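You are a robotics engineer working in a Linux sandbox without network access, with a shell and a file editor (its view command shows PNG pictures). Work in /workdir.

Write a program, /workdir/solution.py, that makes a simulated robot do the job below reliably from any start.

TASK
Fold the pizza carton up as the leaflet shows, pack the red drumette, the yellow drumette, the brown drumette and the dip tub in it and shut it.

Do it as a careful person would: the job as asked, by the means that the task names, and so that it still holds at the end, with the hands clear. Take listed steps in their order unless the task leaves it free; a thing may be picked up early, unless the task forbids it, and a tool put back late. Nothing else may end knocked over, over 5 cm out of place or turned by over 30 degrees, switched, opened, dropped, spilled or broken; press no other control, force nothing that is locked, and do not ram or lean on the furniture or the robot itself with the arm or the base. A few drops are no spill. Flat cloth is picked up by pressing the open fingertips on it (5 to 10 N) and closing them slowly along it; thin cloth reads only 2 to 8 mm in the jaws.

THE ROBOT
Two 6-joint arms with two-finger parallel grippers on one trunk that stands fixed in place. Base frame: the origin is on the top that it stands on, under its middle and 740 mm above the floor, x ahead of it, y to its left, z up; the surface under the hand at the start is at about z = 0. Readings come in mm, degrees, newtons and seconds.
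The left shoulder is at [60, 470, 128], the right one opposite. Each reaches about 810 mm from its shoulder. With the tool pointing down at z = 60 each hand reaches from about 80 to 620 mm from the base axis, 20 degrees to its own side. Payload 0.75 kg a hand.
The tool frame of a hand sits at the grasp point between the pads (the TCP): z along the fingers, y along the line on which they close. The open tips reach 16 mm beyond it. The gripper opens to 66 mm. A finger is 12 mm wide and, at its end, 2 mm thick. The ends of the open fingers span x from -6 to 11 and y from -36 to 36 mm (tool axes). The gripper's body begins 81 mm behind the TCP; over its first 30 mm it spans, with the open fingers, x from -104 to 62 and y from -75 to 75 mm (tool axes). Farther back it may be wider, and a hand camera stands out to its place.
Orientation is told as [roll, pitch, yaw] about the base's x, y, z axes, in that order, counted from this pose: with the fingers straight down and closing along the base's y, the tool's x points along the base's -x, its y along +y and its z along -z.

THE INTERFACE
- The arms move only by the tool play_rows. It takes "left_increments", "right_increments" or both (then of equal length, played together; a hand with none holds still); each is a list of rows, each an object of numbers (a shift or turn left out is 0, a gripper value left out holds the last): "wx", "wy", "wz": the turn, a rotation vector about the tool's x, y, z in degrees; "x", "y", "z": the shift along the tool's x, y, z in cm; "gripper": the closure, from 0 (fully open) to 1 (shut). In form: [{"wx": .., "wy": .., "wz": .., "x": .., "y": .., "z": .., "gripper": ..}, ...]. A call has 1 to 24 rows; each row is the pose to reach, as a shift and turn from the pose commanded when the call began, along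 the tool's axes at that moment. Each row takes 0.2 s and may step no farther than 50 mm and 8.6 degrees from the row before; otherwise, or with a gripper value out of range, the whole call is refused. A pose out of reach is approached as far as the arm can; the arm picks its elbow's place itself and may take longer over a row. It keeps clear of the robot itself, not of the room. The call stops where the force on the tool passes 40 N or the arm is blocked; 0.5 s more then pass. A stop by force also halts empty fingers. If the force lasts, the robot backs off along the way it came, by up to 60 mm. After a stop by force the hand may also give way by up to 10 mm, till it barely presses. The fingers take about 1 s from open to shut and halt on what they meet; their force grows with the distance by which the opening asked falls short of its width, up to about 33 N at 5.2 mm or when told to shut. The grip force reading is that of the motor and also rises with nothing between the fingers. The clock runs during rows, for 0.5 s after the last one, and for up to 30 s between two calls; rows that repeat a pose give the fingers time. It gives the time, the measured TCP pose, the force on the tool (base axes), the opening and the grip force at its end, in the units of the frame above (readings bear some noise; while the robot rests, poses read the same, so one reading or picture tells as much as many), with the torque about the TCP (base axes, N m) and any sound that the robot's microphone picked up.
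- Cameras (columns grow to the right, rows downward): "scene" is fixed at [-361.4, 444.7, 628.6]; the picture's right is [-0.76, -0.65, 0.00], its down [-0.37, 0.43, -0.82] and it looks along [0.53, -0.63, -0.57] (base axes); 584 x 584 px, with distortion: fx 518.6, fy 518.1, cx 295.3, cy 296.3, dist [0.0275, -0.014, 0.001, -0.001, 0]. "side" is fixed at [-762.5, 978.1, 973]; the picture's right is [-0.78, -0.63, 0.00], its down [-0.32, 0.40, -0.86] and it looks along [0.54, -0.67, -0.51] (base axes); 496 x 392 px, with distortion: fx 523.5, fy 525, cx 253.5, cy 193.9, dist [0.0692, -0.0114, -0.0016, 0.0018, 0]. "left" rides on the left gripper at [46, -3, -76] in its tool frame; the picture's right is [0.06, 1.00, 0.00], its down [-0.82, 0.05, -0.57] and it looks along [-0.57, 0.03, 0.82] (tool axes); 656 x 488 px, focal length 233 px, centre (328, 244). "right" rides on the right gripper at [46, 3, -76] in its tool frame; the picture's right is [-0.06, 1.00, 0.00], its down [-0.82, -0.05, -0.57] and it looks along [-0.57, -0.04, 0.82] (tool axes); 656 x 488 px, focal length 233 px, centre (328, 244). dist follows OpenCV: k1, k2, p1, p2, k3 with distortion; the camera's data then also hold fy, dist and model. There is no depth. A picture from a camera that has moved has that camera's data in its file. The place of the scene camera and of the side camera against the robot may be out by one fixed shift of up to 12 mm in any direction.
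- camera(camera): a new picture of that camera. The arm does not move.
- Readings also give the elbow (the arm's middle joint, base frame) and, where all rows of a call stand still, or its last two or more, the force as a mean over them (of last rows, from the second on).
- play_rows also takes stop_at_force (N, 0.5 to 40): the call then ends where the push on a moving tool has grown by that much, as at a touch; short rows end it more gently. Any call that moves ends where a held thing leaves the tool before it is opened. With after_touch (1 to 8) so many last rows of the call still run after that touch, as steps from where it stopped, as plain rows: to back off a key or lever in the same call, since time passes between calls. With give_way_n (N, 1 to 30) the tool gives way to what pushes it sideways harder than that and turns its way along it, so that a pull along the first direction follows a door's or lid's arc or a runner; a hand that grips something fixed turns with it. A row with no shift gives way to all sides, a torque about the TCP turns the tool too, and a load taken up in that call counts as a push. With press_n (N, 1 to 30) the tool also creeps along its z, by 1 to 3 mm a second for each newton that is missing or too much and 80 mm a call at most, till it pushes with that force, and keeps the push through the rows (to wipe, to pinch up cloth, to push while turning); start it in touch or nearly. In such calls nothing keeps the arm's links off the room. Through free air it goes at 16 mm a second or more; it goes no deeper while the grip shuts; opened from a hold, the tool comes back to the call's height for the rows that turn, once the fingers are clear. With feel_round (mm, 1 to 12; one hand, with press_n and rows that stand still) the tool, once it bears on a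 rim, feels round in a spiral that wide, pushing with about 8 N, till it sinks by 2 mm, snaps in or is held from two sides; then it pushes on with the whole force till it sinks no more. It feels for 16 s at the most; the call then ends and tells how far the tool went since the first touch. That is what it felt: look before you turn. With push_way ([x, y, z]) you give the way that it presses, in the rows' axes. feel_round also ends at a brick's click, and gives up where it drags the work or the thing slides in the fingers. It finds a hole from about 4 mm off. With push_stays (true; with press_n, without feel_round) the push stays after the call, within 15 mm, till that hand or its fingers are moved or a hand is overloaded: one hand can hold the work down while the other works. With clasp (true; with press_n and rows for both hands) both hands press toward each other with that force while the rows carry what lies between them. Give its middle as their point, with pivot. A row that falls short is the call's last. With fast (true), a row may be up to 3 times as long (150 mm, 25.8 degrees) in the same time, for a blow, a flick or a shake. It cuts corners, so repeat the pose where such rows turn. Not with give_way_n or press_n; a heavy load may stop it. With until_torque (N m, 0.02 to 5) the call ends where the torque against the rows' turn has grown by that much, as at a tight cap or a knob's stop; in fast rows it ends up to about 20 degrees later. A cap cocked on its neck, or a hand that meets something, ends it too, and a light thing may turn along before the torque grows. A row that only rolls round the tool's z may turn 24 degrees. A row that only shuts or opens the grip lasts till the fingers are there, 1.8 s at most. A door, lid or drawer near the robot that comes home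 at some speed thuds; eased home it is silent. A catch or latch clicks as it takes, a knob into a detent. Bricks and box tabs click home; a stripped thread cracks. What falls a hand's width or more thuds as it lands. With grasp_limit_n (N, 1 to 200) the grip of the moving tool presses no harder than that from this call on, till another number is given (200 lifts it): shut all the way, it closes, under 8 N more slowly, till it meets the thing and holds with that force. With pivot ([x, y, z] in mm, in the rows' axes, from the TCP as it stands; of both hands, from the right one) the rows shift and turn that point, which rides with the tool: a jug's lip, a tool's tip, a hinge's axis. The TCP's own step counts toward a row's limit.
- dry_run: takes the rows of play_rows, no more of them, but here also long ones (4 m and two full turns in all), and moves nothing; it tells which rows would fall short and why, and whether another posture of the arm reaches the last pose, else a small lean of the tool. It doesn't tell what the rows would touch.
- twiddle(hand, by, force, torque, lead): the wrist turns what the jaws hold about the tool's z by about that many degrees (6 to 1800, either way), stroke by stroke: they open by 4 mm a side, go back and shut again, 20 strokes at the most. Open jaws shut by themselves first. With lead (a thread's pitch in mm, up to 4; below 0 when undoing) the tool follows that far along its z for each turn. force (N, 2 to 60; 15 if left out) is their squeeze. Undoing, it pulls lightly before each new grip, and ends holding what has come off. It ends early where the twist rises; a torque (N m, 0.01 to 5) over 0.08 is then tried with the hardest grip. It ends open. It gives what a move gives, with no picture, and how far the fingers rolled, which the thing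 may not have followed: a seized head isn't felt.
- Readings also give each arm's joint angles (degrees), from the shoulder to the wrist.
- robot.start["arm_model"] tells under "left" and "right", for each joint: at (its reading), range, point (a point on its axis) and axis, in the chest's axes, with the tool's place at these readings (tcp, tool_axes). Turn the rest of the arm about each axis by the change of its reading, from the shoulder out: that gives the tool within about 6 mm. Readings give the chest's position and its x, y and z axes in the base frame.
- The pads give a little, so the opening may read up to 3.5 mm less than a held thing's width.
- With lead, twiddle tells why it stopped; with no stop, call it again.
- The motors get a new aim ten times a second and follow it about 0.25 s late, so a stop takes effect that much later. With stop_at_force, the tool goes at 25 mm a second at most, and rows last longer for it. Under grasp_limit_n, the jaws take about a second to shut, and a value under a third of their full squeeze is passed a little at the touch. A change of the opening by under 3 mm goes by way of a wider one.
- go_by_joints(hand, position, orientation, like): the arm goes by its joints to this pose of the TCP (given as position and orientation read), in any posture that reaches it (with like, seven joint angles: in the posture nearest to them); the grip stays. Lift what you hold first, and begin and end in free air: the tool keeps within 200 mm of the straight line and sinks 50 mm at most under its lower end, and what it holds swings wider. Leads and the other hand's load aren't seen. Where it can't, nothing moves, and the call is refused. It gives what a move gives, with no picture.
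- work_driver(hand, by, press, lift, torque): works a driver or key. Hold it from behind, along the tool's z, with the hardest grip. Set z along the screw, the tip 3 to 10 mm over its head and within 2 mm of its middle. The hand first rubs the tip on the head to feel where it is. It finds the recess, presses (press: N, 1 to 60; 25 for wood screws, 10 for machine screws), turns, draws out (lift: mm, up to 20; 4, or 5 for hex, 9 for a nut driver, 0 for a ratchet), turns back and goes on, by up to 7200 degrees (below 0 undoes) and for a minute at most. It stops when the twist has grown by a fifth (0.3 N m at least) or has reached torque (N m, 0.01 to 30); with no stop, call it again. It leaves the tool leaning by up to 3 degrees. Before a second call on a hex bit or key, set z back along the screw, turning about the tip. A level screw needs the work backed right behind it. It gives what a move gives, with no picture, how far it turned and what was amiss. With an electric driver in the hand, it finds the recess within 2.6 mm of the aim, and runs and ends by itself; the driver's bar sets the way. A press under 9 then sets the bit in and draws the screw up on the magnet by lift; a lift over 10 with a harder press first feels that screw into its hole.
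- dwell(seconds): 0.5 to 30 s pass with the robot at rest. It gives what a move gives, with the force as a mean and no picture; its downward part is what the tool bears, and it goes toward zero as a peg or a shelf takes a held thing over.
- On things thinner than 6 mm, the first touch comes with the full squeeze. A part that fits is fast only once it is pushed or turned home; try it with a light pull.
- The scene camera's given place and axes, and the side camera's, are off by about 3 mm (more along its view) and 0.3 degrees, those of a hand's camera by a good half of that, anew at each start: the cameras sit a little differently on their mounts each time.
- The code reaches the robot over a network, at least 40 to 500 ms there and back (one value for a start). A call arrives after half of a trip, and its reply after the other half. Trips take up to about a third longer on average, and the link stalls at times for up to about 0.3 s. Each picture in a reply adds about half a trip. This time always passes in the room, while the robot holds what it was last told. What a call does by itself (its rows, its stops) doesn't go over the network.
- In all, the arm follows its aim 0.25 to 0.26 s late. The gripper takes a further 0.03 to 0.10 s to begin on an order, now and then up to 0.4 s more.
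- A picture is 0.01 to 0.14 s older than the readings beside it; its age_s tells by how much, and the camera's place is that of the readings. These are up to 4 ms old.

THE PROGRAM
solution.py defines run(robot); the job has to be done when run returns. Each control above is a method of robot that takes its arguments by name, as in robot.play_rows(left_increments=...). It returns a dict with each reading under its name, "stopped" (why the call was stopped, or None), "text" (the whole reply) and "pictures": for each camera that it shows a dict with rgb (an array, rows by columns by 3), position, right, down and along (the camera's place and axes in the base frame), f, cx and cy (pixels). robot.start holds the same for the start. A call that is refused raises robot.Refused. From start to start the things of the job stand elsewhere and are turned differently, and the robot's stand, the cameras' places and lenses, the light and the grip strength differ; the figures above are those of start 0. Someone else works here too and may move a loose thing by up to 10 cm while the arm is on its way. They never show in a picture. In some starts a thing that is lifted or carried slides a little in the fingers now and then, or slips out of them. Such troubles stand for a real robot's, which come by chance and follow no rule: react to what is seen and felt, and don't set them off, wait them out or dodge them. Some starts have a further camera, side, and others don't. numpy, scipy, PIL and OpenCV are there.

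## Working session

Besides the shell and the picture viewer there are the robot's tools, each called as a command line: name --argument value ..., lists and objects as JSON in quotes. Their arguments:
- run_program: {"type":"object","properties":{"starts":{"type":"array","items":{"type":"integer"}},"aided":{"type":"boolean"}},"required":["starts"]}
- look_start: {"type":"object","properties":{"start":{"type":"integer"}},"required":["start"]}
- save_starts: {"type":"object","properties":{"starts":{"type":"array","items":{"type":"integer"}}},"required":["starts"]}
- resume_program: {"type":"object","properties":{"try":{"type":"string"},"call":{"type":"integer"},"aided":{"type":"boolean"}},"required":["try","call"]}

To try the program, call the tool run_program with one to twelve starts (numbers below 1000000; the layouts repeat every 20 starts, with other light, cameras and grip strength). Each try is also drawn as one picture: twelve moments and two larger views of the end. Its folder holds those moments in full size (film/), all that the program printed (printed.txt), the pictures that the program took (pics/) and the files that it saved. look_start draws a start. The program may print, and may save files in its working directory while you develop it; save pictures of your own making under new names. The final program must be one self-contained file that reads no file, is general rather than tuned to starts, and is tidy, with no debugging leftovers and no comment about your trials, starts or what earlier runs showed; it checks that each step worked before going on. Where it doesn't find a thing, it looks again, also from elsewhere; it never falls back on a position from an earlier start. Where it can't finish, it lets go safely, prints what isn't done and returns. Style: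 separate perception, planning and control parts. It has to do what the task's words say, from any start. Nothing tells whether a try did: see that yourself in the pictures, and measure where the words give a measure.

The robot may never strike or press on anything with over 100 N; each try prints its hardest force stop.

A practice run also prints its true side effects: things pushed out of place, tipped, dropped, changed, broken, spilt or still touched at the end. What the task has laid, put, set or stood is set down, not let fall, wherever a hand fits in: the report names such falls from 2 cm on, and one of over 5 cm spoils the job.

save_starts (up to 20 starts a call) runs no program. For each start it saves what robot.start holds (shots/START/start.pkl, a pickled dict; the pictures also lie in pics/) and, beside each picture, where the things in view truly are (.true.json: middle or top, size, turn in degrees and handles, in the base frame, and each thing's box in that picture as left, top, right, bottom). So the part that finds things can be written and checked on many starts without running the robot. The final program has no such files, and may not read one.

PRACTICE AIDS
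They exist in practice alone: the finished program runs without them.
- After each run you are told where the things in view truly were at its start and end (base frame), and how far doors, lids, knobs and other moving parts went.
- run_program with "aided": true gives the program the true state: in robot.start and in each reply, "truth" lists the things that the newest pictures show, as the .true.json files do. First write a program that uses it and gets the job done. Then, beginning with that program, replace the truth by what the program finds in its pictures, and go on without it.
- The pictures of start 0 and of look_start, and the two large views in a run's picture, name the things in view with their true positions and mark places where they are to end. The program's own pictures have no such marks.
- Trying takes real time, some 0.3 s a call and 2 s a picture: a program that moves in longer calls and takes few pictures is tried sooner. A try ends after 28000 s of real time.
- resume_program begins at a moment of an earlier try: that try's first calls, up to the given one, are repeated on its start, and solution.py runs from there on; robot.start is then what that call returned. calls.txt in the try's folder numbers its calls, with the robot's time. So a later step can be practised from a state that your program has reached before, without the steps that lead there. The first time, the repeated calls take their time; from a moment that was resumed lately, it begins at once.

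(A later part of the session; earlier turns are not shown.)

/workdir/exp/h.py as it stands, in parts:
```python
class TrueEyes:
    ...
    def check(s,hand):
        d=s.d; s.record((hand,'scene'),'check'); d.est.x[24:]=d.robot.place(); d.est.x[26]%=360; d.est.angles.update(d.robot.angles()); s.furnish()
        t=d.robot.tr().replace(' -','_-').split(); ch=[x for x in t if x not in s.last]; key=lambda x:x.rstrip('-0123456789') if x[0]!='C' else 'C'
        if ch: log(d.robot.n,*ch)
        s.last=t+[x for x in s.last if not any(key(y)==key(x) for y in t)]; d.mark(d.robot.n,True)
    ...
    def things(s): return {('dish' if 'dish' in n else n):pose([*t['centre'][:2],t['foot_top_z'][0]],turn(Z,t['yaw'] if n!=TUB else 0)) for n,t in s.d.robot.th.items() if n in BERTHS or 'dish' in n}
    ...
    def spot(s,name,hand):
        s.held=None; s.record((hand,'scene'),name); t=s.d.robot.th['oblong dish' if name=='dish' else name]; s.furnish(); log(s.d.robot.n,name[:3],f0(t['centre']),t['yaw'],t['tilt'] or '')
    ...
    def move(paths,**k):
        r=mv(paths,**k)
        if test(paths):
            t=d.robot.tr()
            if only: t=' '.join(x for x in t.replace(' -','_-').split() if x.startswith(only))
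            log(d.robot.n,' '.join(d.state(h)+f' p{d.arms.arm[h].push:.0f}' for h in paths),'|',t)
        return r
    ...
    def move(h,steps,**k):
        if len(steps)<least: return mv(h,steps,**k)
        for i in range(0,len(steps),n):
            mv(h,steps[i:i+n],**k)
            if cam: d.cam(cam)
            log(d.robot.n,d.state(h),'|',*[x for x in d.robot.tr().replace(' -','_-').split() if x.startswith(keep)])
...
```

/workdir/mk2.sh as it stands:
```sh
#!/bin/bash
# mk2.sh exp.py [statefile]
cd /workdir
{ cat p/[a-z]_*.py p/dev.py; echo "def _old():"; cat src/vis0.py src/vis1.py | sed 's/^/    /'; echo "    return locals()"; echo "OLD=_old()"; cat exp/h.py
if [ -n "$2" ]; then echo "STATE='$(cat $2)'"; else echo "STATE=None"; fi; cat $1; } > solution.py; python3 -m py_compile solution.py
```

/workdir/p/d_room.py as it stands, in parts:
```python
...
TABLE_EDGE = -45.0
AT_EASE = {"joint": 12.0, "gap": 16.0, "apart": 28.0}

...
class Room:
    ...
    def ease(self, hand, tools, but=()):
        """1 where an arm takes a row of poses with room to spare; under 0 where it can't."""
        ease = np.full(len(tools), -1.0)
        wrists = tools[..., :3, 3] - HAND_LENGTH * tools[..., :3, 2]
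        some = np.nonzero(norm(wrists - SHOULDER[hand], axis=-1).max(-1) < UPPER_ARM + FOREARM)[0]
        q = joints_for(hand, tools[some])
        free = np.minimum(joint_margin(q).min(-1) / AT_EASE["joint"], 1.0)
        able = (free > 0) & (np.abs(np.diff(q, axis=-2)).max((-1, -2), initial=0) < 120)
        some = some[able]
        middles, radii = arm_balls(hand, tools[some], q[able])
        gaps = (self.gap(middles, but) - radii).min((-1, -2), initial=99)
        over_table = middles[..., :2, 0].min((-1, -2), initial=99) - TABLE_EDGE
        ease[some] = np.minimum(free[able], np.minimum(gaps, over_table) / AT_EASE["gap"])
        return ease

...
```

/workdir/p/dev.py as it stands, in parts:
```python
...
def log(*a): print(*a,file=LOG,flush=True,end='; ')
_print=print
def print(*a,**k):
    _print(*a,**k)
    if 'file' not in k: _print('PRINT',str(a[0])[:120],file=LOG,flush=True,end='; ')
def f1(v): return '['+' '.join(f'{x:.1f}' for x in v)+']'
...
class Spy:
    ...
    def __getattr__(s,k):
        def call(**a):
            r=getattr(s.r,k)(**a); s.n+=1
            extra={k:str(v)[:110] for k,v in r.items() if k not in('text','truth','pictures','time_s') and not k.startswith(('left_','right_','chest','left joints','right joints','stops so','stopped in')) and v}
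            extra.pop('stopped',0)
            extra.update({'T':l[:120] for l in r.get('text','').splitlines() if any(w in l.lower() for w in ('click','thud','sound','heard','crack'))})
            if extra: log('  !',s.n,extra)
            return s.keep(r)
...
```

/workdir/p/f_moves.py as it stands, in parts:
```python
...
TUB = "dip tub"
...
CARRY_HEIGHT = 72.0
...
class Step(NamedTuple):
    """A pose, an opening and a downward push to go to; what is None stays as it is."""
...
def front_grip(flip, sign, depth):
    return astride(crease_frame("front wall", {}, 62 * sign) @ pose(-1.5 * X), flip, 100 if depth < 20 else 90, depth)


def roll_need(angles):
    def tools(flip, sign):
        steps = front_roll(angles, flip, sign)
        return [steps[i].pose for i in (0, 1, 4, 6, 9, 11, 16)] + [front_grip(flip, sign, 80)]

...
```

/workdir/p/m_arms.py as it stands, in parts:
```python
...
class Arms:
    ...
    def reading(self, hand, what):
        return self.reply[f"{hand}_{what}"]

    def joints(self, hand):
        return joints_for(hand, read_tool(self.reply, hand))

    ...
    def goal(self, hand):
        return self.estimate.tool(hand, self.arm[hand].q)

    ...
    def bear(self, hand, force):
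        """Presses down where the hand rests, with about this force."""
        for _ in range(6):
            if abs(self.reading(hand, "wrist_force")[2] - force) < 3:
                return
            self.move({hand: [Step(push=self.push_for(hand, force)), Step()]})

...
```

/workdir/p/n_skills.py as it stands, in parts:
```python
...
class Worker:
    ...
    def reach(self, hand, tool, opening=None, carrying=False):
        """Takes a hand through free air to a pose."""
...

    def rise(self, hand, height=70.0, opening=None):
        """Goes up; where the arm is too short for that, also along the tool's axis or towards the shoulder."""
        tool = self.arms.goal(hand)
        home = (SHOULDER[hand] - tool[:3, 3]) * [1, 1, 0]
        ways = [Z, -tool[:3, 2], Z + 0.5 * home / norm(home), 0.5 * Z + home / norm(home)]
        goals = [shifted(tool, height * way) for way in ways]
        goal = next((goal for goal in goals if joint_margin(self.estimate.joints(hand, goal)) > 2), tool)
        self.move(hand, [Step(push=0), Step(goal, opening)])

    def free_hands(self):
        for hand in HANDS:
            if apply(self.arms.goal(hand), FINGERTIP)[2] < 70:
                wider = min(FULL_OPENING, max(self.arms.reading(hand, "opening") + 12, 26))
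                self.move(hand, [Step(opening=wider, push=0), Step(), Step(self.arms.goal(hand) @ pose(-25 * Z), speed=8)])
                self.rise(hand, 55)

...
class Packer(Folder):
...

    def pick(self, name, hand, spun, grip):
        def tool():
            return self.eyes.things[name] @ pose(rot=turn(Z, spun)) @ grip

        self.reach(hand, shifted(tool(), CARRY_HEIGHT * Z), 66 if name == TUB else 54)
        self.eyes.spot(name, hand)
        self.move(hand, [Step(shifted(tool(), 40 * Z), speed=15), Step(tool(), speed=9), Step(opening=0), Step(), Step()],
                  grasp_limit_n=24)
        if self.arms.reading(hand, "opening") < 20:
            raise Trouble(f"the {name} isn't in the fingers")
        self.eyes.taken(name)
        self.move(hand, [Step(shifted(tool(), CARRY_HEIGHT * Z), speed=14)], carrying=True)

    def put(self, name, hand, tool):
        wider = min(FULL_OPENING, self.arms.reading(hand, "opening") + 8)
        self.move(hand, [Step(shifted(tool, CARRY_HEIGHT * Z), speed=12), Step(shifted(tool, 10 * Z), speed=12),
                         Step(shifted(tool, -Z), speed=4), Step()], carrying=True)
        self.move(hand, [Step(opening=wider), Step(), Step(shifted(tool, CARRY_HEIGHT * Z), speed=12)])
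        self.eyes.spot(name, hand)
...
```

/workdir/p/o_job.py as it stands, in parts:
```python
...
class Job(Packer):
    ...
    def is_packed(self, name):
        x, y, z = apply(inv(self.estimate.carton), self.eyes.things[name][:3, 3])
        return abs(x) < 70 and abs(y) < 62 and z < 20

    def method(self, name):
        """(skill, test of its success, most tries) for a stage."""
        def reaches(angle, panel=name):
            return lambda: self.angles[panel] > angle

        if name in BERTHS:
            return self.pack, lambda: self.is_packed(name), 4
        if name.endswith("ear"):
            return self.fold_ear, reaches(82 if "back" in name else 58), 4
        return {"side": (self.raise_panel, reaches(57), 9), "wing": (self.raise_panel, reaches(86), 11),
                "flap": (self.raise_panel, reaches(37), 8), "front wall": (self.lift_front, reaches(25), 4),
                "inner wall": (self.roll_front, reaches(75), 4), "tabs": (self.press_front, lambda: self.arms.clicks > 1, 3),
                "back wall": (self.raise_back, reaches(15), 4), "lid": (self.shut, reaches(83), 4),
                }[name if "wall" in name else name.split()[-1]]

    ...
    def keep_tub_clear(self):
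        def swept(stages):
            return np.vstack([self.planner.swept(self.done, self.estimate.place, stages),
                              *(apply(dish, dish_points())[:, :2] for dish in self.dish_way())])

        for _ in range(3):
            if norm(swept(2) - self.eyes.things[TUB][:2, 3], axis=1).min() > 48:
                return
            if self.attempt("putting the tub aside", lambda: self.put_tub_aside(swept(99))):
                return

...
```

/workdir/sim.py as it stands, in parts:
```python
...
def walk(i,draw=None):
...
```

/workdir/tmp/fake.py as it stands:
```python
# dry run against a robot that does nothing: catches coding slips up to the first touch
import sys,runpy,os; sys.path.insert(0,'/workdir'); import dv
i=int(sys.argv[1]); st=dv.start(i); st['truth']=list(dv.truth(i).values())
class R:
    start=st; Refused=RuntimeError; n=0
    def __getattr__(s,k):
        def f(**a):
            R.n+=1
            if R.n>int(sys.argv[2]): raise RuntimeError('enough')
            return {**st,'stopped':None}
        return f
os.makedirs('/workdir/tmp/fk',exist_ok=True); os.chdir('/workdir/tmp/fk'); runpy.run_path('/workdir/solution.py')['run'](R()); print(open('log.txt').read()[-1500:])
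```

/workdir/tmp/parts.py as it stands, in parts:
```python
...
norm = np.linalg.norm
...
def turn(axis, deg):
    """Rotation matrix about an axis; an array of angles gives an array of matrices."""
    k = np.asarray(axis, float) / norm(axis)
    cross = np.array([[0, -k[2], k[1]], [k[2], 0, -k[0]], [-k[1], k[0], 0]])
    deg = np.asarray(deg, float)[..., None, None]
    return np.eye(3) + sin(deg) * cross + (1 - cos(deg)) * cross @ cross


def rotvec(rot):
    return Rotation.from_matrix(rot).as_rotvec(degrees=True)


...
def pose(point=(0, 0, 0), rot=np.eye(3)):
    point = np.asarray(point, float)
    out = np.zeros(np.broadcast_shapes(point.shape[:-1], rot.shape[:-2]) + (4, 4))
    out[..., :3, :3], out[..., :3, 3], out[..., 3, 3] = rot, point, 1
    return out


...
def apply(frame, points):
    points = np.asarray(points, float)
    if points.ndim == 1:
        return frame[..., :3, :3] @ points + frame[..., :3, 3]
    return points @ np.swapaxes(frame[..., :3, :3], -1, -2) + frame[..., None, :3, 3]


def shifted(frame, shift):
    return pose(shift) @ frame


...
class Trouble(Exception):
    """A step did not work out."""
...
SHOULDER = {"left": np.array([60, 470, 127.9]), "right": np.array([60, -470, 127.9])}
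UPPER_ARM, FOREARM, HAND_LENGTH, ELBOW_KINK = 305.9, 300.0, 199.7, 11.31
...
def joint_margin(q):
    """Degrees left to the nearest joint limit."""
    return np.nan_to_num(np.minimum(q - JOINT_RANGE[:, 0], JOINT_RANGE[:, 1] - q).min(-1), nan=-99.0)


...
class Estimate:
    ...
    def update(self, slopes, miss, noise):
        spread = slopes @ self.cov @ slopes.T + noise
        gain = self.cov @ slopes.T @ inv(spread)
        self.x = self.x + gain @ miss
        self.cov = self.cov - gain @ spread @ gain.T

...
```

```bash
cd /workdir && python3 - <<'EOF'
s=open('p/d_room.py').read()
s=s.replace('''        some = np.nonzero(norm(wrists - SHOULDER[hand], axis=-1).max(-1) < UPPER_ARM + FOREARM)[0]
''','''        spare = UPPER_ARM + FOREARM - 4 - norm(wrists - SHOULDER[hand], axis=-1).max(-1)
        some = np.nonzero(spare > 0)[0]
''').replace('''np.minimum(joint_margin(q).min(-1) / AT_EASE["joint"], 1.0)''','''np.minimum(joint_margin(q).min(-1) / AT_EASE["joint"], np.minimum(spare[some] / AT_EASE["reach"], 1.0))''').replace('"gap": 16.0,','"reach": 22.0, "gap": 16.0,')
open('p/d_room.py','w').write(s)
s=open('p/f_moves.py').read()
s=s.replace("+ [front_grip(flip, sign, 80)]","+ [front_grip(flip, sign, depth) for depth in (8, 70)]")
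open('p/f_moves.py','w').write(s)
s=open('p/n_skills.py').read()
a=s.index('    def rise('); b=s.index('    def free_hands(')
s=s[:a]+'''    def within_reach(self, hand, tool):
        """The pose, drawn towards the shoulder as far as the arm needs it."""
        home = SHOULDER[hand] - apply(tool, -HAND_LENGTH * Z)
        poses = (shifted(tool, back * home / norm(home)) for back in (0, 6, 12, 24, 48, -12, -24))
        return next((tool for tool in poses if joint_margin(self.estimate.joints(hand, tool)) > 2), self.arms.goal(hand))

    def rise(self, hand, height=70.0):
        self.move(hand, [Step(push=0), Step(self.within_reach(hand, shifted(self.arms.goal(hand), height * Z)))])

'''+s[b:]
s=s.replace('''                self.move(hand, [Step(opening=wider, push=0), Step(), Step(self.arms.goal(hand) @ pose(-25 * Z), speed=8)])
''','''                back = self.within_reach(hand, self.arms.goal(hand) @ pose(-25 * Z))
                self.move(hand, [Step(opening=wider, push=0), Step(), Step(back, speed=8)])
''').replace('''        tool = self.arms.goal(hand)
        self.move(hand, [Step(opening=26, push=0), Step(tool @ pose(-52 * Z), speed=15)])''','''        back = self.within_reach(hand, self.arms.goal(hand) @ pose(-52 * Z))
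        self.move(hand, [Step(opening=26, push=0), Step(back, speed=15)])''')
a=s.index('    def pick('); b=s.index('        if self.arms.reading(hand, "opening") < 20')
s=s[:a]+'''    def pick(self, name, hand, spun, grip):
        """Comes down in stages and looks again at each, as the thing may be moved meanwhile."""
        def tool():
            return self.eyes.things[name] @ pose(rot=turn(Z, spun)) @ grip

        def look():
            before = tool()
            self.eyes.spot(name, hand)
            if norm((tool() - before)[:3, 3]) > 14 or norm(rotvec(before[:3, :3].T @ tool()[:3, :3])) > 20:
                raise Trouble(f"the {name} is elsewhere now")

        self.reach(hand, shifted(tool(), CARRY_HEIGHT * Z), 66 if name == TUB else 54)
        look()
        self.move(hand, [Step(shifted(tool(), 38 * Z), speed=12), Step()])
        look()
        self.move(hand, [Step(shifted(tool(), 30 * Z), speed=9), Step(tool(), speed=9)], stop_at_force=20)
        self.move(hand, [Step(opening=0), Step(), Step()], grasp_limit_n=24)
'''+s[b:]
open('p/n_skills.py','w').write(s)
s=open('p/o_job.py').read()
s=s.replace("reaches(57), 9)","reaches(57), 12)").replace("reaches(86), 11)","reaches(86), 14)").replace("reaches(37), 8)","reaches(37), 10)").replace("self.is_packed(name), 4","self.is_packed(name), 7").replace("for _ in range(3):\n            if norm(swept","for _ in range(6):\n            if norm(swept")
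open('p/o_job.py','w').write(s)
s=open('p/dev.py').read()
s=s.replace("            extra.update({'T':l[:120] for l in r.get('text','').splitlines() if any(w in l.lower() for w in ('click','thud','sound','heard','crack'))})\n","").replace("log('  !',s.n,extra)","log('!',s.n,*extra.values())").replace("_print(*a,**k)\n    if 'file' not in k: _print('PRINT',str(a[0])[:120]","_print(*a,**k) if 'file' in k else _print('PRINT',str(a[0]).replace('the force on the tool passed its limit at','force').split('(the readings')[0][:90]")
open('p/dev.py','w').write(s)
s=open('exp/h.py').read()
s=s.replace("if ch: log(d.robot.n,*ch)","ch=[x for x in ch if x[0] not in 'Cy' and not x.endswith(']') and not any(key(y)==key(x) and abs(float(y[len(key(y)):] or 0)-float(x[len(key(x)):] or 0))<7 for y in s.last)]\n        if ch: log(d.robot.n,*ch)")
open('exp/h.py','w').write(s)
EOF
./mk2.sh exp/full.py; python3 tmp/fake.py 8 60 | tail -3 | cut -c1-200
```

```text
                                                  ~~~^^^^^^^^^^^^^^^^^^^^^^^^^^^^^^^^^^^^^^^^^^^^^^^^^^^^^^^^^^^
ValueError: cannot convert float NaN to integer
; done [] 10 6s cpu 7; 
/workdir/solution.py:434: RuntimeWarning: invalid value encountered in cast
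  x, y, z = np.moveaxis(np.clip(np.rint((points - self.LOW) / self.CELL).astype(int), 0, self.CELLS - 1), -1, 0)
```

run_program --starts '[6,8,9,13,15,19]' --aided true

```text
start 6: the program ran to its end; ended at 1391 s after 738 calls; force stops 7, the hardest at 47 N; side effects: wing box lid is still touched; picture: runs/084_start6/film.png
truly, at the start (base frame, mm): pizza carton middle [9.0, -194.0, 2.0], turned 164.0 degrees; red drumette middle [102.0, 170.0, 18.0], turned 95.0 degrees; pizza carton inside top [8.0, -195.0, 3.0], turned 164.0 degrees; yellow drumette middle [164.0, 179.0, 19.0], turned -83.0 degrees; brown drumette middle [224.0, 189.0, 18.0], turned 103.0 degrees; dip tub middle [301.0, 50.0, 17.0], turned 42.0 degrees; pizza carton left front ear middle [150.0, -117.0, 2.0], turned to -0.0 degrees (shut 90.0, open 0.0); leaflet middle [371.0, -299.0, 133.0], turned -77.0 degrees; oblong dish middle [163.0, 180.0, 6.0], turned 99.0 degrees; pizza carton left side middle [120.0, -225.0, 2.0], turned to 0.0 degrees (shut 90.0, open 0.0); pizza carton inner wall middle [53.0, -35.0, 2.0], turned to -0.0 degrees (shut 90.0, open 0.0); pizza carton wall top middle [46.0, -61.0, 2.0], turned to -0.0 degrees (shut 90.0, open 0.0); pizza carton front wall middle [39.0, -87.0, 2.0], turned to -0.0 degrees (shut 90.0, open 0.0); pizza carton left back ear middle [90.0, -331.0, 2.0], turned to 0.0 degrees (shut 90.0, open 0.0); pizza carton right front ear middle [-72.0, -54.0, 2.0], turned to -0.0 degrees (shut 90.0, open 0.0)
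truly, at the end (base frame, mm): pizza carton middle [177.0, -14.0, 2.0], turned -72.0 degrees; red drumette middle [144.0, 25.0, 17.0], turned 17.0 degrees; pizza carton inside top [179.0, -13.0, 3.0], turned -72.0 degrees; yellow drumette middle [157.0, -20.0, 18.0], turned -161.0 degrees; brown drumette middle [171.0, -65.0, 17.0], turned 17.0 degrees; dip tub middle [228.0, -23.0, 20.0], turned 59.0 degrees; pizza carton lid flap middle [112.0, -35.0, 129.0], turned to 35.1 degrees (shut 90.0, open 0.0); pizza carton right back ear middle [277.0, -50.0, 26.0], turned to 89.1 degrees (shut 90.0, open 0.0); pizza carton back wall middle [262.0, 14.0, 26.0], turned to 83.5 degrees (shut 90.0, open 0.0); pizza carton lid middle [198.0, -7.0, 90.0], turned to 66.4 degrees (shut 90.0, open 0.0); pizza carton right lid wing middle [212.0, -92.0, 76.0], turned to 95.0 degrees (shut 90.0, open 0.0); pizza carton wall top middle [98.0, -39.0, 50.0], turned to 86.6 degrees (shut 90.0, open 0.0); pizza carton left back ear middle [237.0, 74.0, 26.0], turned to 89.1 degrees (shut 90.0, open 0.0); pizza carton right front ear middle [117.0, -99.0, 26.0], turned to 89.6 degrees (shut 90.0, open 0.0); pizza carton inner wall middle [101.0, -38.0, 26.0], turned to 92.5 degrees (shut 90.0, open 0.0); pizza carton front wall middle [95.0, -40.0, 26.0], turned to 89.4 degrees (shut 90.0, open 0.0)
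truly, parts that move: pizza carton left front ear turns from 90 (shut) to 0 (open) degrees: -0 at the start, -0 to 92.7 on the way, 89.6 at the end; pizza carton left side turns from 90 (shut) to 0 (open) degrees: 0 at the start, 0 to 126.5 on the way, 89.1 at the end; pizza carton inner wall turns from 90 (shut) to 0 (open) degrees: -0 at the start, -0 to 109.9 on the way, 92.5 at the end; pizza carton wall top turns from 90 (shut) to 0 (open) degrees: -0 at the start, -0.1 to 98.1 on the way, 86.6 at the end; pizza carton front wall turns from 90 (shut) to 0 (open) degrees: -0 at the start, -0.1 to 90.7 on the way, 89.4 at the end; pizza carton left back ear turns from 90 (shut) to 0 (open) degrees: 0 at the start, 0 to 89.5 on the way, 89.1 at the end; pizza carton right front ear turns from 90 (shut) to 0 (open) degrees: -0 at the start, -0.2 to 109.5 on the way, 89.6 at the end; pizza carton back wall turns from 90 (shut) to 0 (open) degrees: -0 at the start, -0.6 to 90.5 on the way, 83.5 at the end

start 8: the program ran to its end; ended at 29 s after 10 calls; force stops 0; side effects: none; picture: runs/084_start8/film.png
truly, at the start (base frame, mm): pizza carton middle [41.0, -270.0, 2.0], turned 177.0 degrees; red drumette middle [153.0, 149.0, 18.0], turned 3.0 degrees; pizza carton inside top [41.0, -272.0, 3.0], turned 177.0 degrees; yellow drumette middle [160.0, 86.0, 19.0], turned -175.0 degrees; brown drumette middle [168.0, 26.0, 18.0], turned 11.0 degrees; dip tub middle [332.0, 21.0, 17.0], turned -18.0 degrees; oblong dish middle [160.0, 87.0, 6.0], turned 7.0 degrees; pizza carton left front ear middle [162.0, -164.0, 2.0], turned to -0.0 degrees (shut 90.0, open 0.0); leaflet middle [423.0, -346.0, 133.0], turned -91.0 degrees;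 pizza carton inner wall middle [50.0, -105.0, 2.0], turned to 0.0 degrees (shut 90.0, open 0.0); pizza carton wall top middle [48.0, -132.0, 2.0], turned to -0.0 degrees (shut 90.0, open 0.0); pizza carton front wall middle [47.0, -159.0, 2.0], turned to -0.0 degrees (shut 90.0, open 0.0); pizza carton left side middle [156.0, -276.0, 2.0], turned to 0.0 degrees (shut 90.0, open 0.0); pizza carton left back ear middle [150.0, -386.0, 2.0], turned to 0.0 degrees (shut 90.0, open 0.0); pizza carton left lid wing middle [134.0, -495.0, 2.0], turned to 0.0 degrees (shut 90.0, open 0.0); pizza carton back wall middle [35.0, -381.0, 2.0], turned to -0.0 degrees (shut 90.0, open 0.0)
truly, at the end (base frame, mm): pizza carton middle [41.0, -270.0, 2.0], turned 177.0 degrees; red drumette middle [153.0, 149.0, 18.0], turned 3.0 degrees; pizza carton inside top [41.0, -272.0, 3.0], turned 177.0 degrees; yellow drumette middle [160.0, 86.0, 19.0], turned -175.0 degrees; brown drumette middle [168.0, 26.0, 18.0], turned 11.0 degrees; dip tub middle [332.0, 21.0, 17.0], turned -18.0 degrees; oblong dish middle [160.0, 87.0, 6.0], turned 7.0 degrees; pizza carton left front ear middle [162.0, -164.0, 2.0], turned to -0.0 degrees (shut 90.0, open 0.0); pizza carton inner wall middle [50.0, -105.0, 2.0], turned to 0.0 degrees (shut 90.0, open 0.0); pizza carton wall top middle [48.0, -132.0, 2.0], turned to -0.0 degrees (shut 90.0, open 0.0); pizza carton front wall middle [47.0, -159.0, 2.0], turned to -0.0 degrees (shut 90.0, open 0.0); pizza carton left side middle [156.0, -276.0, 2.0], turned to 0.0 degrees (shut 90.0, open 0.0); pizza carton left lid wing middle [134.0, -495.0, 2.0], turned to 0.0 degrees (shut 90.0, open 0.0); leaflet middle [423.0, -346.0, 133.0], turned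 -91.0 degrees; pizza carton lid flap middle [23.0, -587.0, 2.0], turned to 0.0 degrees (shut 90.0, open 0.0); pizza carton lid middle [29.0, -486.0, 2.0], turned to 0.0 degrees (shut 90.0, open 0.0)
truly, parts that move: pizza carton left front ear turns from 90 (shut) to 0 (open) degrees: -0 at the start, -0 to -0 on the way, -0 at the end; pizza carton inner wall turns from 90 (shut) to 0 (open) degrees: 0 at the start, 0 to 0 on the way, 0 at the end; pizza carton wall top turns from 90 (shut) to 0 (open) degrees: -0 at the start, -0 to -0 on the way, -0 at the end; pizza carton front wall turns from 90 (shut) to 0 (open) degrees: -0 at the start, -0 to -0 on the way, -0 at the end; pizza carton left side turns from 90 (shut) to 0 (open) degrees: 0 at the start, 0 to 0 on the way, 0 at the end; pizza carton left back ear turns from 90 (shut) to 0 (open) degrees: 0 at the start, 0 to 0 on the way, 0 at the end; pizza carton left lid wing turns from 90 (shut) to 0 (open) degrees: 0 at the start, 0 to 0 on the way, 0 at the end; pizza carton back wall turns from 90 (shut) to 0 (open) degrees: -0 at the start, -0 to -0 on the way, -0 at the end
solution.py:434: RuntimeWarning: invalid value encountered in cast
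  x, y, z = np.moveaxis(np.clip(np.rint((points - self.LOW) / self.CELL).astype(int), 0, self.CELLS - 1), -1, 0)

start 9: the program ran to its end; ended at 1857 s after 1169 calls; force stops 0; side effects: none; picture: runs/084_start9/film.png
truly, at the start (base frame, mm): pizza carton middle [29.0, -210.0, 2.0], turned 177.0 degrees; red drumette middle [466.0, -69.0, 18.0], turned -90.0 degrees; pizza carton inside top [29.0, -212.0, 3.0], turned 177.0 degrees; yellow drumette middle [404.0, -72.0, 19.0], turned 92.0 degrees; brown drumette middle [343.0, -77.0, 18.0], turned -82.0 degrees; dip tub middle [224.0, 33.0, 17.0], turned -101.0 degrees; oblong dish middle [405.0, -73.0, 6.0], turned -86.0 degrees; leaflet middle [424.0, -451.0, 133.0], turned -100.0 degrees; pizza carton left front ear middle [151.0, -105.0, 2.0], turned to -0.0 degrees (shut 90.0, open 0.0); pizza carton inner wall middle [39.0, -45.0, 2.0], turned to -0.0 degrees (shut 90.0, open 0.0); pizza carton wall top middle [37.0, -72.0, 2.0], turned to -0.0 degrees (shut 90.0, open 0.0); pizza carton left side middle [145.0, -217.0, 2.0], turned to 0.0 degrees (shut 90.0, open 0.0); pizza carton front wall middle [36.0, -99.0, 2.0], turned to -0.0 degrees (shut 90.0, open 0.0); pizza carton left lid wing middle [121.0, -435.0, 2.0], turned to 0.0 degrees (shut 90.0, open 0.0); pizza carton left back ear middle [138.0, -327.0, 2.0], turned to 0.0 degrees (shut 90.0, open 0.0); pizza carton lid middle [16.0, -426.0, 2.0], turned to 0.0 degrees (shut 90.0, open 0.0)
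truly, at the end (base frame, mm): pizza carton middle [242.0, 139.0, 2.0], turned -7.0 degrees; red drumette middle [466.0, -69.0, 18.0], turned -90.0 degrees; pizza carton inside top [242.0, 140.0, 3.0], turned -7.0 degrees; yellow drumette middle [404.0, -72.0, 19.0], turned 92.0 degrees; brown drumette middle [343.0, -77.0, 18.0], turned -82.0 degrees; dip tub middle [530.0, 244.0, 17.0], turned -102.0 degrees; pizza carton left lid wing middle [166.0, 370.0, 2.0], turned to 0.3 degrees (shut 90.0, open 0.0); pizza carton lid middle [270.0, 353.0, 2.0], turned to 0.0 degrees (shut 90.0, open 0.0); pizza carton left back ear middle [189.0, 233.0, 26.0], turned to 83.3 degrees (shut 90.0, open 0.0); pizza carton back wall middle [257.0, 248.0, 2.0], turned to -0.0 degrees (shut 90.0, open 0.0); pizza carton lid flap middle [283.0, 447.0, 16.0], turned to 47.1 degrees (shut 90.0, open 0.0); pizza carton right lid wing middle [355.0, 345.0, 20.0], turned to 95.7 degrees (shut 90.0, open 0.0); pizza carton right back ear middle [318.0, 215.0, 26.0], turned to 85.3 degrees (shut 90.0, open 0.0); pizza carton left side middle [151.0, 151.0, 26.0], turned to 88.9 degrees (shut 90.0, open 0.0); pizza carton right side middle [333.0, 127.0, 26.0], turned to 88.9 degrees (shut 90.0, open 0.0); pizza carton left front ear middle [169.0, 64.0, 26.0], turned to 89.6 degrees (shut 90.0, open 0.0)
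truly, parts that move: pizza carton left front ear turns from 90 (shut) to 0 (open) degrees: -0 at the start, -0.2 to 96.2 on the way, 89.6 at the end; pizza carton inner wall turns from 90 (shut) to 0 (open) degrees: -0 at the start, -0 to 109.5 on the way, 94.1 at the end; pizza carton wall top turns from 90 (shut) to 0 (open) degrees: -0 at the start, -0 to 97.4 on the way, 85 at the end; pizza carton left side turns from 90 (shut) to 0 (open) degrees: 0 at the start, 0 to 132.1 on the way, 88.9 at the end; pizza carton front wall turns from 90 (shut) to 0 (open) degrees: -0 at the start, -0 to 90.6 on the way, 89.4 at the end; pizza carton left lid wing turns from 90 (shut) to 0 (open) degrees: 0 at the start, -0.4 to 2.6 on the way, 0.3 at the end; pizza carton left back ear turns from 90 (shut) to 0 (open) degrees: 0 at the start, -0.7 to 86.9 on the way, 83.3 at the end; pizza carton lid turns from 90 (shut) to 0 (open) degrees: 0 at the start, -0.8 to 0.2 on the way, 0 at the end

start 13: the program ran to its end; ended at 699 s after 370 calls; force stops 5, the hardest at 41 N; side effects: none; picture: runs/084_start13/film.png
truly, at the start (base frame, mm): pizza carton middle [61.0, -238.0, 2.0], turned -177.0 degrees; red drumette middle [313.0, 77.0, 18.0], turned 18.0 degrees; pizza carton inside top [61.0, -240.0, 3.0], turned -177.0 degrees; yellow drumette middle [336.0, 19.0, 19.0], turned -160.0 degrees; brown drumette middle [360.0, -37.0, 18.0], turned 26.0 degrees; dip tub middle [142.0, 21.0, 17.0], turned -104.0 degrees; oblong dish middle [336.0, 20.0, 6.0], turned 22.0 degrees; leaflet middle [413.0, -375.0, 133.0], turned -88.0 degrees; pizza carton left front ear middle [171.0, -120.0, 2.0], turned to -0.0 degrees (shut 90.0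, open 0.0); pizza carton inner wall middle [54.0, -73.0, 2.0], turned to 0.0 degrees (shut 90.0, open 0.0); pizza carton left side middle [177.0, -233.0, 2.0], turned to 0.0 degrees (shut 90.0, open 0.0); pizza carton wall top middle [55.0, -100.0, 2.0], turned to -0.0 degrees (shut 90.0, open 0.0); pizza carton front wall middle [56.0, -127.0, 2.0], turned to -0.0 degrees (shut 90.0, open 0.0); pizza carton left back ear middle [182.0, -343.0, 2.0], turned to 0.0 degrees (shut 90.0, open 0.0); pizza carton left lid wing middle [177.0, -452.0, 2.0], turned to 0.0 degrees (shut 90.0, open 0.0); pizza carton back wall middle [66.0, -349.0, 2.0], turned to -0.0 degrees (shut 90.0, open 0.0)
truly, at the end (base frame, mm): pizza carton middle [127.0, 170.0, 2.0], turned 69.0 degrees; red drumette middle [313.0, 77.0, 18.0], turned 18.0 degrees; pizza carton inside top [126.0, 170.0, 3.0], turned 69.0 degrees; yellow drumette middle [336.0, 19.0, 19.0], turned -160.0 degrees; brown drumette middle [360.0, -37.0, 18.0], turned 26.0 degrees; dip tub middle [480.0, 95.0, 17.0], turned 17.0 degrees; pizza carton right side middle [163.0, 262.0, 25.0], turned to 72.4 degrees (shut 90.0, open 0.0); pizza carton left front ear middle [185.0, 69.0, 34.0], turned to 77.4 degrees (shut 90.0, open 0.0); pizza carton right back ear middle [60.0, 302.0, 25.0], turned to -0.5 degrees (shut 90.0, open 0.0); pizza carton inner wall middle [220.0, 134.0, 56.0], turned to 56.4 degrees (shut 90.0, open 0.0); pizza carton wall top middle [238.0, 127.0, 40.0], turned to 44.0 degrees (shut 90.0, open 0.0); pizza carton left side middle [91.0, 77.0, 24.0], turned to 70.0 degrees (shut 90.0, open 0.0); pizza carton right front ear middle [238.0, 204.0, 33.0], turned to 74.9 degrees (shut 90.0,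 open 0.0); pizza carton front wall middle [223.0, 133.0, 19.0], turned to 47.5 degrees (shut 90.0, open 0.0); pizza carton back wall middle [24.0, 210.0, 2.0], turned to -0.3 degrees (shut 90.0, open 0.0); oblong dish middle [336.0, 20.0, 6.0], turned 22.0 degrees
truly, parts that move: pizza carton left front ear turns from 90 (shut) to 0 (open) degrees: -0 at the start, -0 to 102.6 on the way, 77.4 at the end; pizza carton inner wall turns from 90 (shut) to 0 (open) degrees: 0 at the start, 0 to 110.3 on the way, 56.4 at the end; pizza carton left side turns from 90 (shut) to 0 (open) degrees: 0 at the start, 0 to 129.2 on the way, 70 at the end; pizza carton wall top turns from 90 (shut) to 0 (open) degrees: -0 at the start, -0 to 89.1 on the way, 44 at the end; pizza carton front wall turns from 90 (shut) to 0 (open) degrees: -0 at the start, -0 to 90.6 on the way, 47.5 at the end; pizza carton left back ear turns from 90 (shut) to 0 (open) degrees: 0 at the start, 0 to 0.3 on the way, 0.2 at the end; pizza carton left lid wing turns from 90 (shut) to 0 (open) degrees: 0 at the start, 0 to 1.1 on the way, 1 at the end; pizza carton back wall turns from 90 (shut) to 0 (open) degrees: -0 at the start, -0.9 to 0.5 on the way, -0.3 at the end

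start 15: the program ran to its end; ended at 1411 s after 944 calls; force stops 3, the hardest at 45 N; side effects: none; picture: runs/084_start15/film.png
truly, at the start (base frame, mm): pizza carton middle [120.0, -146.0, 2.0], turned 179.0 degrees; red drumette middle [356.0, 182.0, 18.0], turned -121.0 degrees; pizza carton inside top [120.0, -148.0, 3.0], turned 179.0 degrees; yellow drumette middle [301.0, 210.0, 19.0], turned 61.0 degrees; brown drumette middle [246.0, 237.0, 18.0], turned -113.0 degrees; dip tub middle [334.0, -21.0, 17.0], turned 69.0 degrees; oblong dish middle [301.0, 210.0, 6.0], turned -117.0 degrees; pizza carton left side middle [235.0, -148.0, 2.0], turned to 0.0 degrees (shut 90.0, open 0.0); leaflet middle [372.0, -322.0, 133.0], turned -90.0 degrees; pizza carton left front ear middle [237.0, -35.0, 2.0], turned to -0.0 degrees (shut 90.0, open 0.0); pizza carton left back ear middle [233.0, -258.0, 2.0], turned to 0.0 degrees (shut 90.0, open 0.0); pizza carton front wall middle [122.0, -35.0, 2.0], turned to -0.0 degrees (shut 90.0, open 0.0); pizza carton wall top middle [122.0, -8.0, 2.0], turned to -0.0 degrees (shut 90.0, open 0.0); pizza carton inner wall middle [122.0, 19.0, 2.0], turned to 0.0 degrees (shut 90.0, open 0.0); pizza carton back wall middle [118.0, -257.0, 2.0], turned to -0.0 degrees (shut 90.0, open 0.0); pizza carton left lid wing middle [221.0, -367.0, 2.0], turned to 0.0 degrees (shut 90.0, open 0.0)
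truly, at the end (base frame, mm): pizza carton middle [181.0, 3.0, 2.0], turned 29.0 degrees; red drumette middle [152.0, -36.0, 17.0], turned 113.0 degrees; pizza carton inside top [180.0, 4.0, 3.0], turned 29.0 degrees; yellow drumette middle [195.0, -17.0, 18.0], turned -56.0 degrees; brown drumette middle [234.0, 0.0, 17.0], turned -68.0 degrees; dip tub middle [183.0, 49.0, 20.0], turned -169.0 degrees; pizza carton left back ear middle [84.0, 45.0, 26.0], turned to 89.4 degrees (shut 90.0, open 0.0); pizza carton back wall middle [138.0, 80.0, 26.0], turned to 87.3 degrees (shut 90.0, open 0.0); pizza carton wall top middle [221.0, -70.0, 50.0], turned to 89.6 degrees (shut 90.0, open 0.0); pizza carton lid middle [177.0, 9.0, 50.0], turned to 92.1 degrees (shut 90.0, open 0.0); pizza carton left front ear middle [166.0, -100.0, 26.0], turned to 89.6 degrees (shut 90.0, open 0.0); pizza carton right back ear middle [197.0, 107.0, 26.0], turned to 89.4 degrees (shut 90.0, open 0.0); pizza carton lid flap middle [217.0, -63.0, 31.0], turned to 87.4 degrees (shut 90.0, open 0.0); pizza carton inner wall middle [219.0, -67.0, 26.0], turned to 89.5 degrees (shut 90.0, open 0.0); pizza carton front wall middle [222.0, -73.0, 26.0], turned to 89.4 degrees (shut 90.0, open 0.0); pizza carton left lid wing middle [104.0, -35.0, 32.0], turned to 95.8 degrees (shut 90.0, open 0.0)
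truly, parts that move: pizza carton left side turns from 90 (shut) to 0 (open) degrees: 0 at the start, 0 to 127.9 on the way, 89.2 at the end; pizza carton left front ear turns from 90 (shut) to 0 (open) degrees: -0 at the start, -0.2 to 111.6 on the way, 89.6 at the end; pizza carton left back ear turns from 90 (shut) to 0 (open) degrees: 0 at the start, -1.3 to 89.4 on the way, 89.4 at the end; pizza carton front wall turns from 90 (shut) to 0 (open) degrees: -0 at the start, -5.6 to 90.6 on the way, 89.4 at the end; pizza carton wall top turns from 90 (shut) to 0 (open) degrees: -0 at the start, -0.5 to 98 on the way, 89.6 at the end; pizza carton inner wall turns from 90 (shut) to 0 (open) degrees: 0 at the start, -0.2 to 109.7 on the way, 89.5 at the end; pizza carton back wall turns from 90 (shut) to 0 (open) degrees: -0 at the start, -0.2 to 87.8 on the way, 87.3 at the end; pizza carton left lid wing turns from 90 (shut) to 0 (open) degrees: 0 at the start, 0 to 172 on the way, 95.8 at the end

start 19: the program ran to its end; ended at 1069 s after 749 calls; force stops 1, the hardest at 41 N; side effects: none; picture: runs/084_start19/film.png
truly, at the start (base frame, mm): pizza carton middle [110.0, -187.0, 2.0], turned 155.0 degrees; red drumette middle [52.0, 216.0, 18.0], turned 47.0 degrees; pizza carton inside top [110.0, -188.0, 3.0], turned 155.0 degrees; yellow drumette middle [100.0, 176.0, 19.0], turned -131.0 degrees; brown drumette middle [147.0, 138.0, 18.0], turned 55.0 degrees; dip tub middle [372.0, 60.0, 17.0], turned 156.0 degrees; pizza carton left front ear middle [262.0, -133.0, 2.0], turned to -0.0 degrees (shut 90.0, open 0.0); pizza carton inner wall middle [180.0, -37.0, 2.0], turned to 0.0 degrees (shut 90.0, open 0.0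); pizza carton wall top middle [168.0, -61.0, 2.0], turned to -0.0 degrees (shut 90.0, open 0.0); leaflet middle [395.0, -232.0, 133.0], turned -91.0 degrees; pizza carton front wall middle [157.0, -86.0, 2.0], turned to -0.0 degrees (shut 90.0, open 0.0); pizza carton left side middle [215.0, -235.0, 2.0], turned to 0.0 degrees (shut 90.0, open 0.0); pizza carton right front ear middle [53.0, -36.0, 2.0], turned to -0.0 degrees (shut 90.0, open 0.0); oblong dish middle [99.0, 177.0, 6.0], turned 51.0 degrees; pizza carton right side middle [5.0, -138.0, 2.0], turned to 0.0 degrees (shut 90.0, open 0.0); pizza carton left back ear middle [169.0, -335.0, 2.0], turned to 0.0 degrees (shut 90.0, open 0.0)
truly, at the end (base frame, mm): pizza carton middle [86.0, -169.0, 2.0], turned 126.0 degrees; red drumette middle [52.0, 216.0, 18.0], turned 47.0 degrees; pizza carton inside top [84.0, -170.0, 3.0], turned 126.0 degrees; yellow drumette middle [100.0, 176.0, 19.0], turned -131.0 degrees; brown drumette middle [147.0, 138.0, 18.0], turned 55.0 degrees; pizza carton left side middle [144.0, -249.0, 24.0], turned to 70.9 degrees (shut 90.0, open 0.0); pizza carton left back ear middle [55.0, -314.0, 24.0], turned to -0.6 degrees (shut 90.0, open 0.0); pizza carton right front ear middle [117.0, -55.0, 34.0], turned to 72.9 degrees (shut 90.0, open 0.0); pizza carton inner wall middle [215.0, -75.0, 21.0], turned to -0.4 degrees (shut 90.0, open 0.0); pizza carton wall top middle [197.0, -88.0, 7.0], turned to 28.0 degrees (shut 90.0, open 0.0); pizza carton back wall middle [-4.0, -234.0, 2.0], turned to 0.1 degrees (shut 90.0, open 0.0); pizza carton front wall middle [175.0, -104.0, 3.0], turned to 4.3 degrees (shut 90.0, open 0.0); pizza carton left front ear middle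 [205.0, -173.0, 33.0], turned to 68.7 degrees (shut 90.0, open 0.0); pizza carton right side middle [27.0, -88.0, 24.0], turned to 69.8 degrees (shut 90.0, open 0.0); pizza carton left lid wing middle [-30.0, -383.0, 2.0], turned to 0.6 degrees (shut 90.0, open 0.0); pizza carton lid middle [-89.0, -296.0, 2.0], turned to -0.2 degrees (shut 90.0, open 0.0)
truly, parts that move: pizza carton left front ear turns from 90 (shut) to 0 (open) degrees: -0 at the start, -0.2 to 68.8 on the way, 68.7 at the end; pizza carton inner wall turns from 90 (shut) to 0 (open) degrees: 0 at the start, -1 to 1.1 on the way, -0.4 at the end; pizza carton wall top turns from 90 (shut) to 0 (open) degrees: -0 at the start, -0 to 28 on the way, 28 at the end; pizza carton front wall turns from 90 (shut) to 0 (open) degrees: -0 at the start, -0 to 4.3 on the way, 4.3 at the end; pizza carton left side turns from 90 (shut) to 0 (open) degrees: 0 at the start, 0 to 132.2 on the way, 70.9 at the end; pizza carton right front ear turns from 90 (shut) to 0 (open) degrees: -0 at the start, -0.2 to 73.7 on the way, 72.9 at the end; pizza carton right side turns from 90 (shut) to 0 (open) degrees: 0 at the start, 0 to 132.9 on the way, 69.8 at the end; pizza carton left back ear turns from 90 (shut) to 0 (open) degrees: 0 at the start, -0.7 to 0.3 on the way, -0.6 at the end
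```

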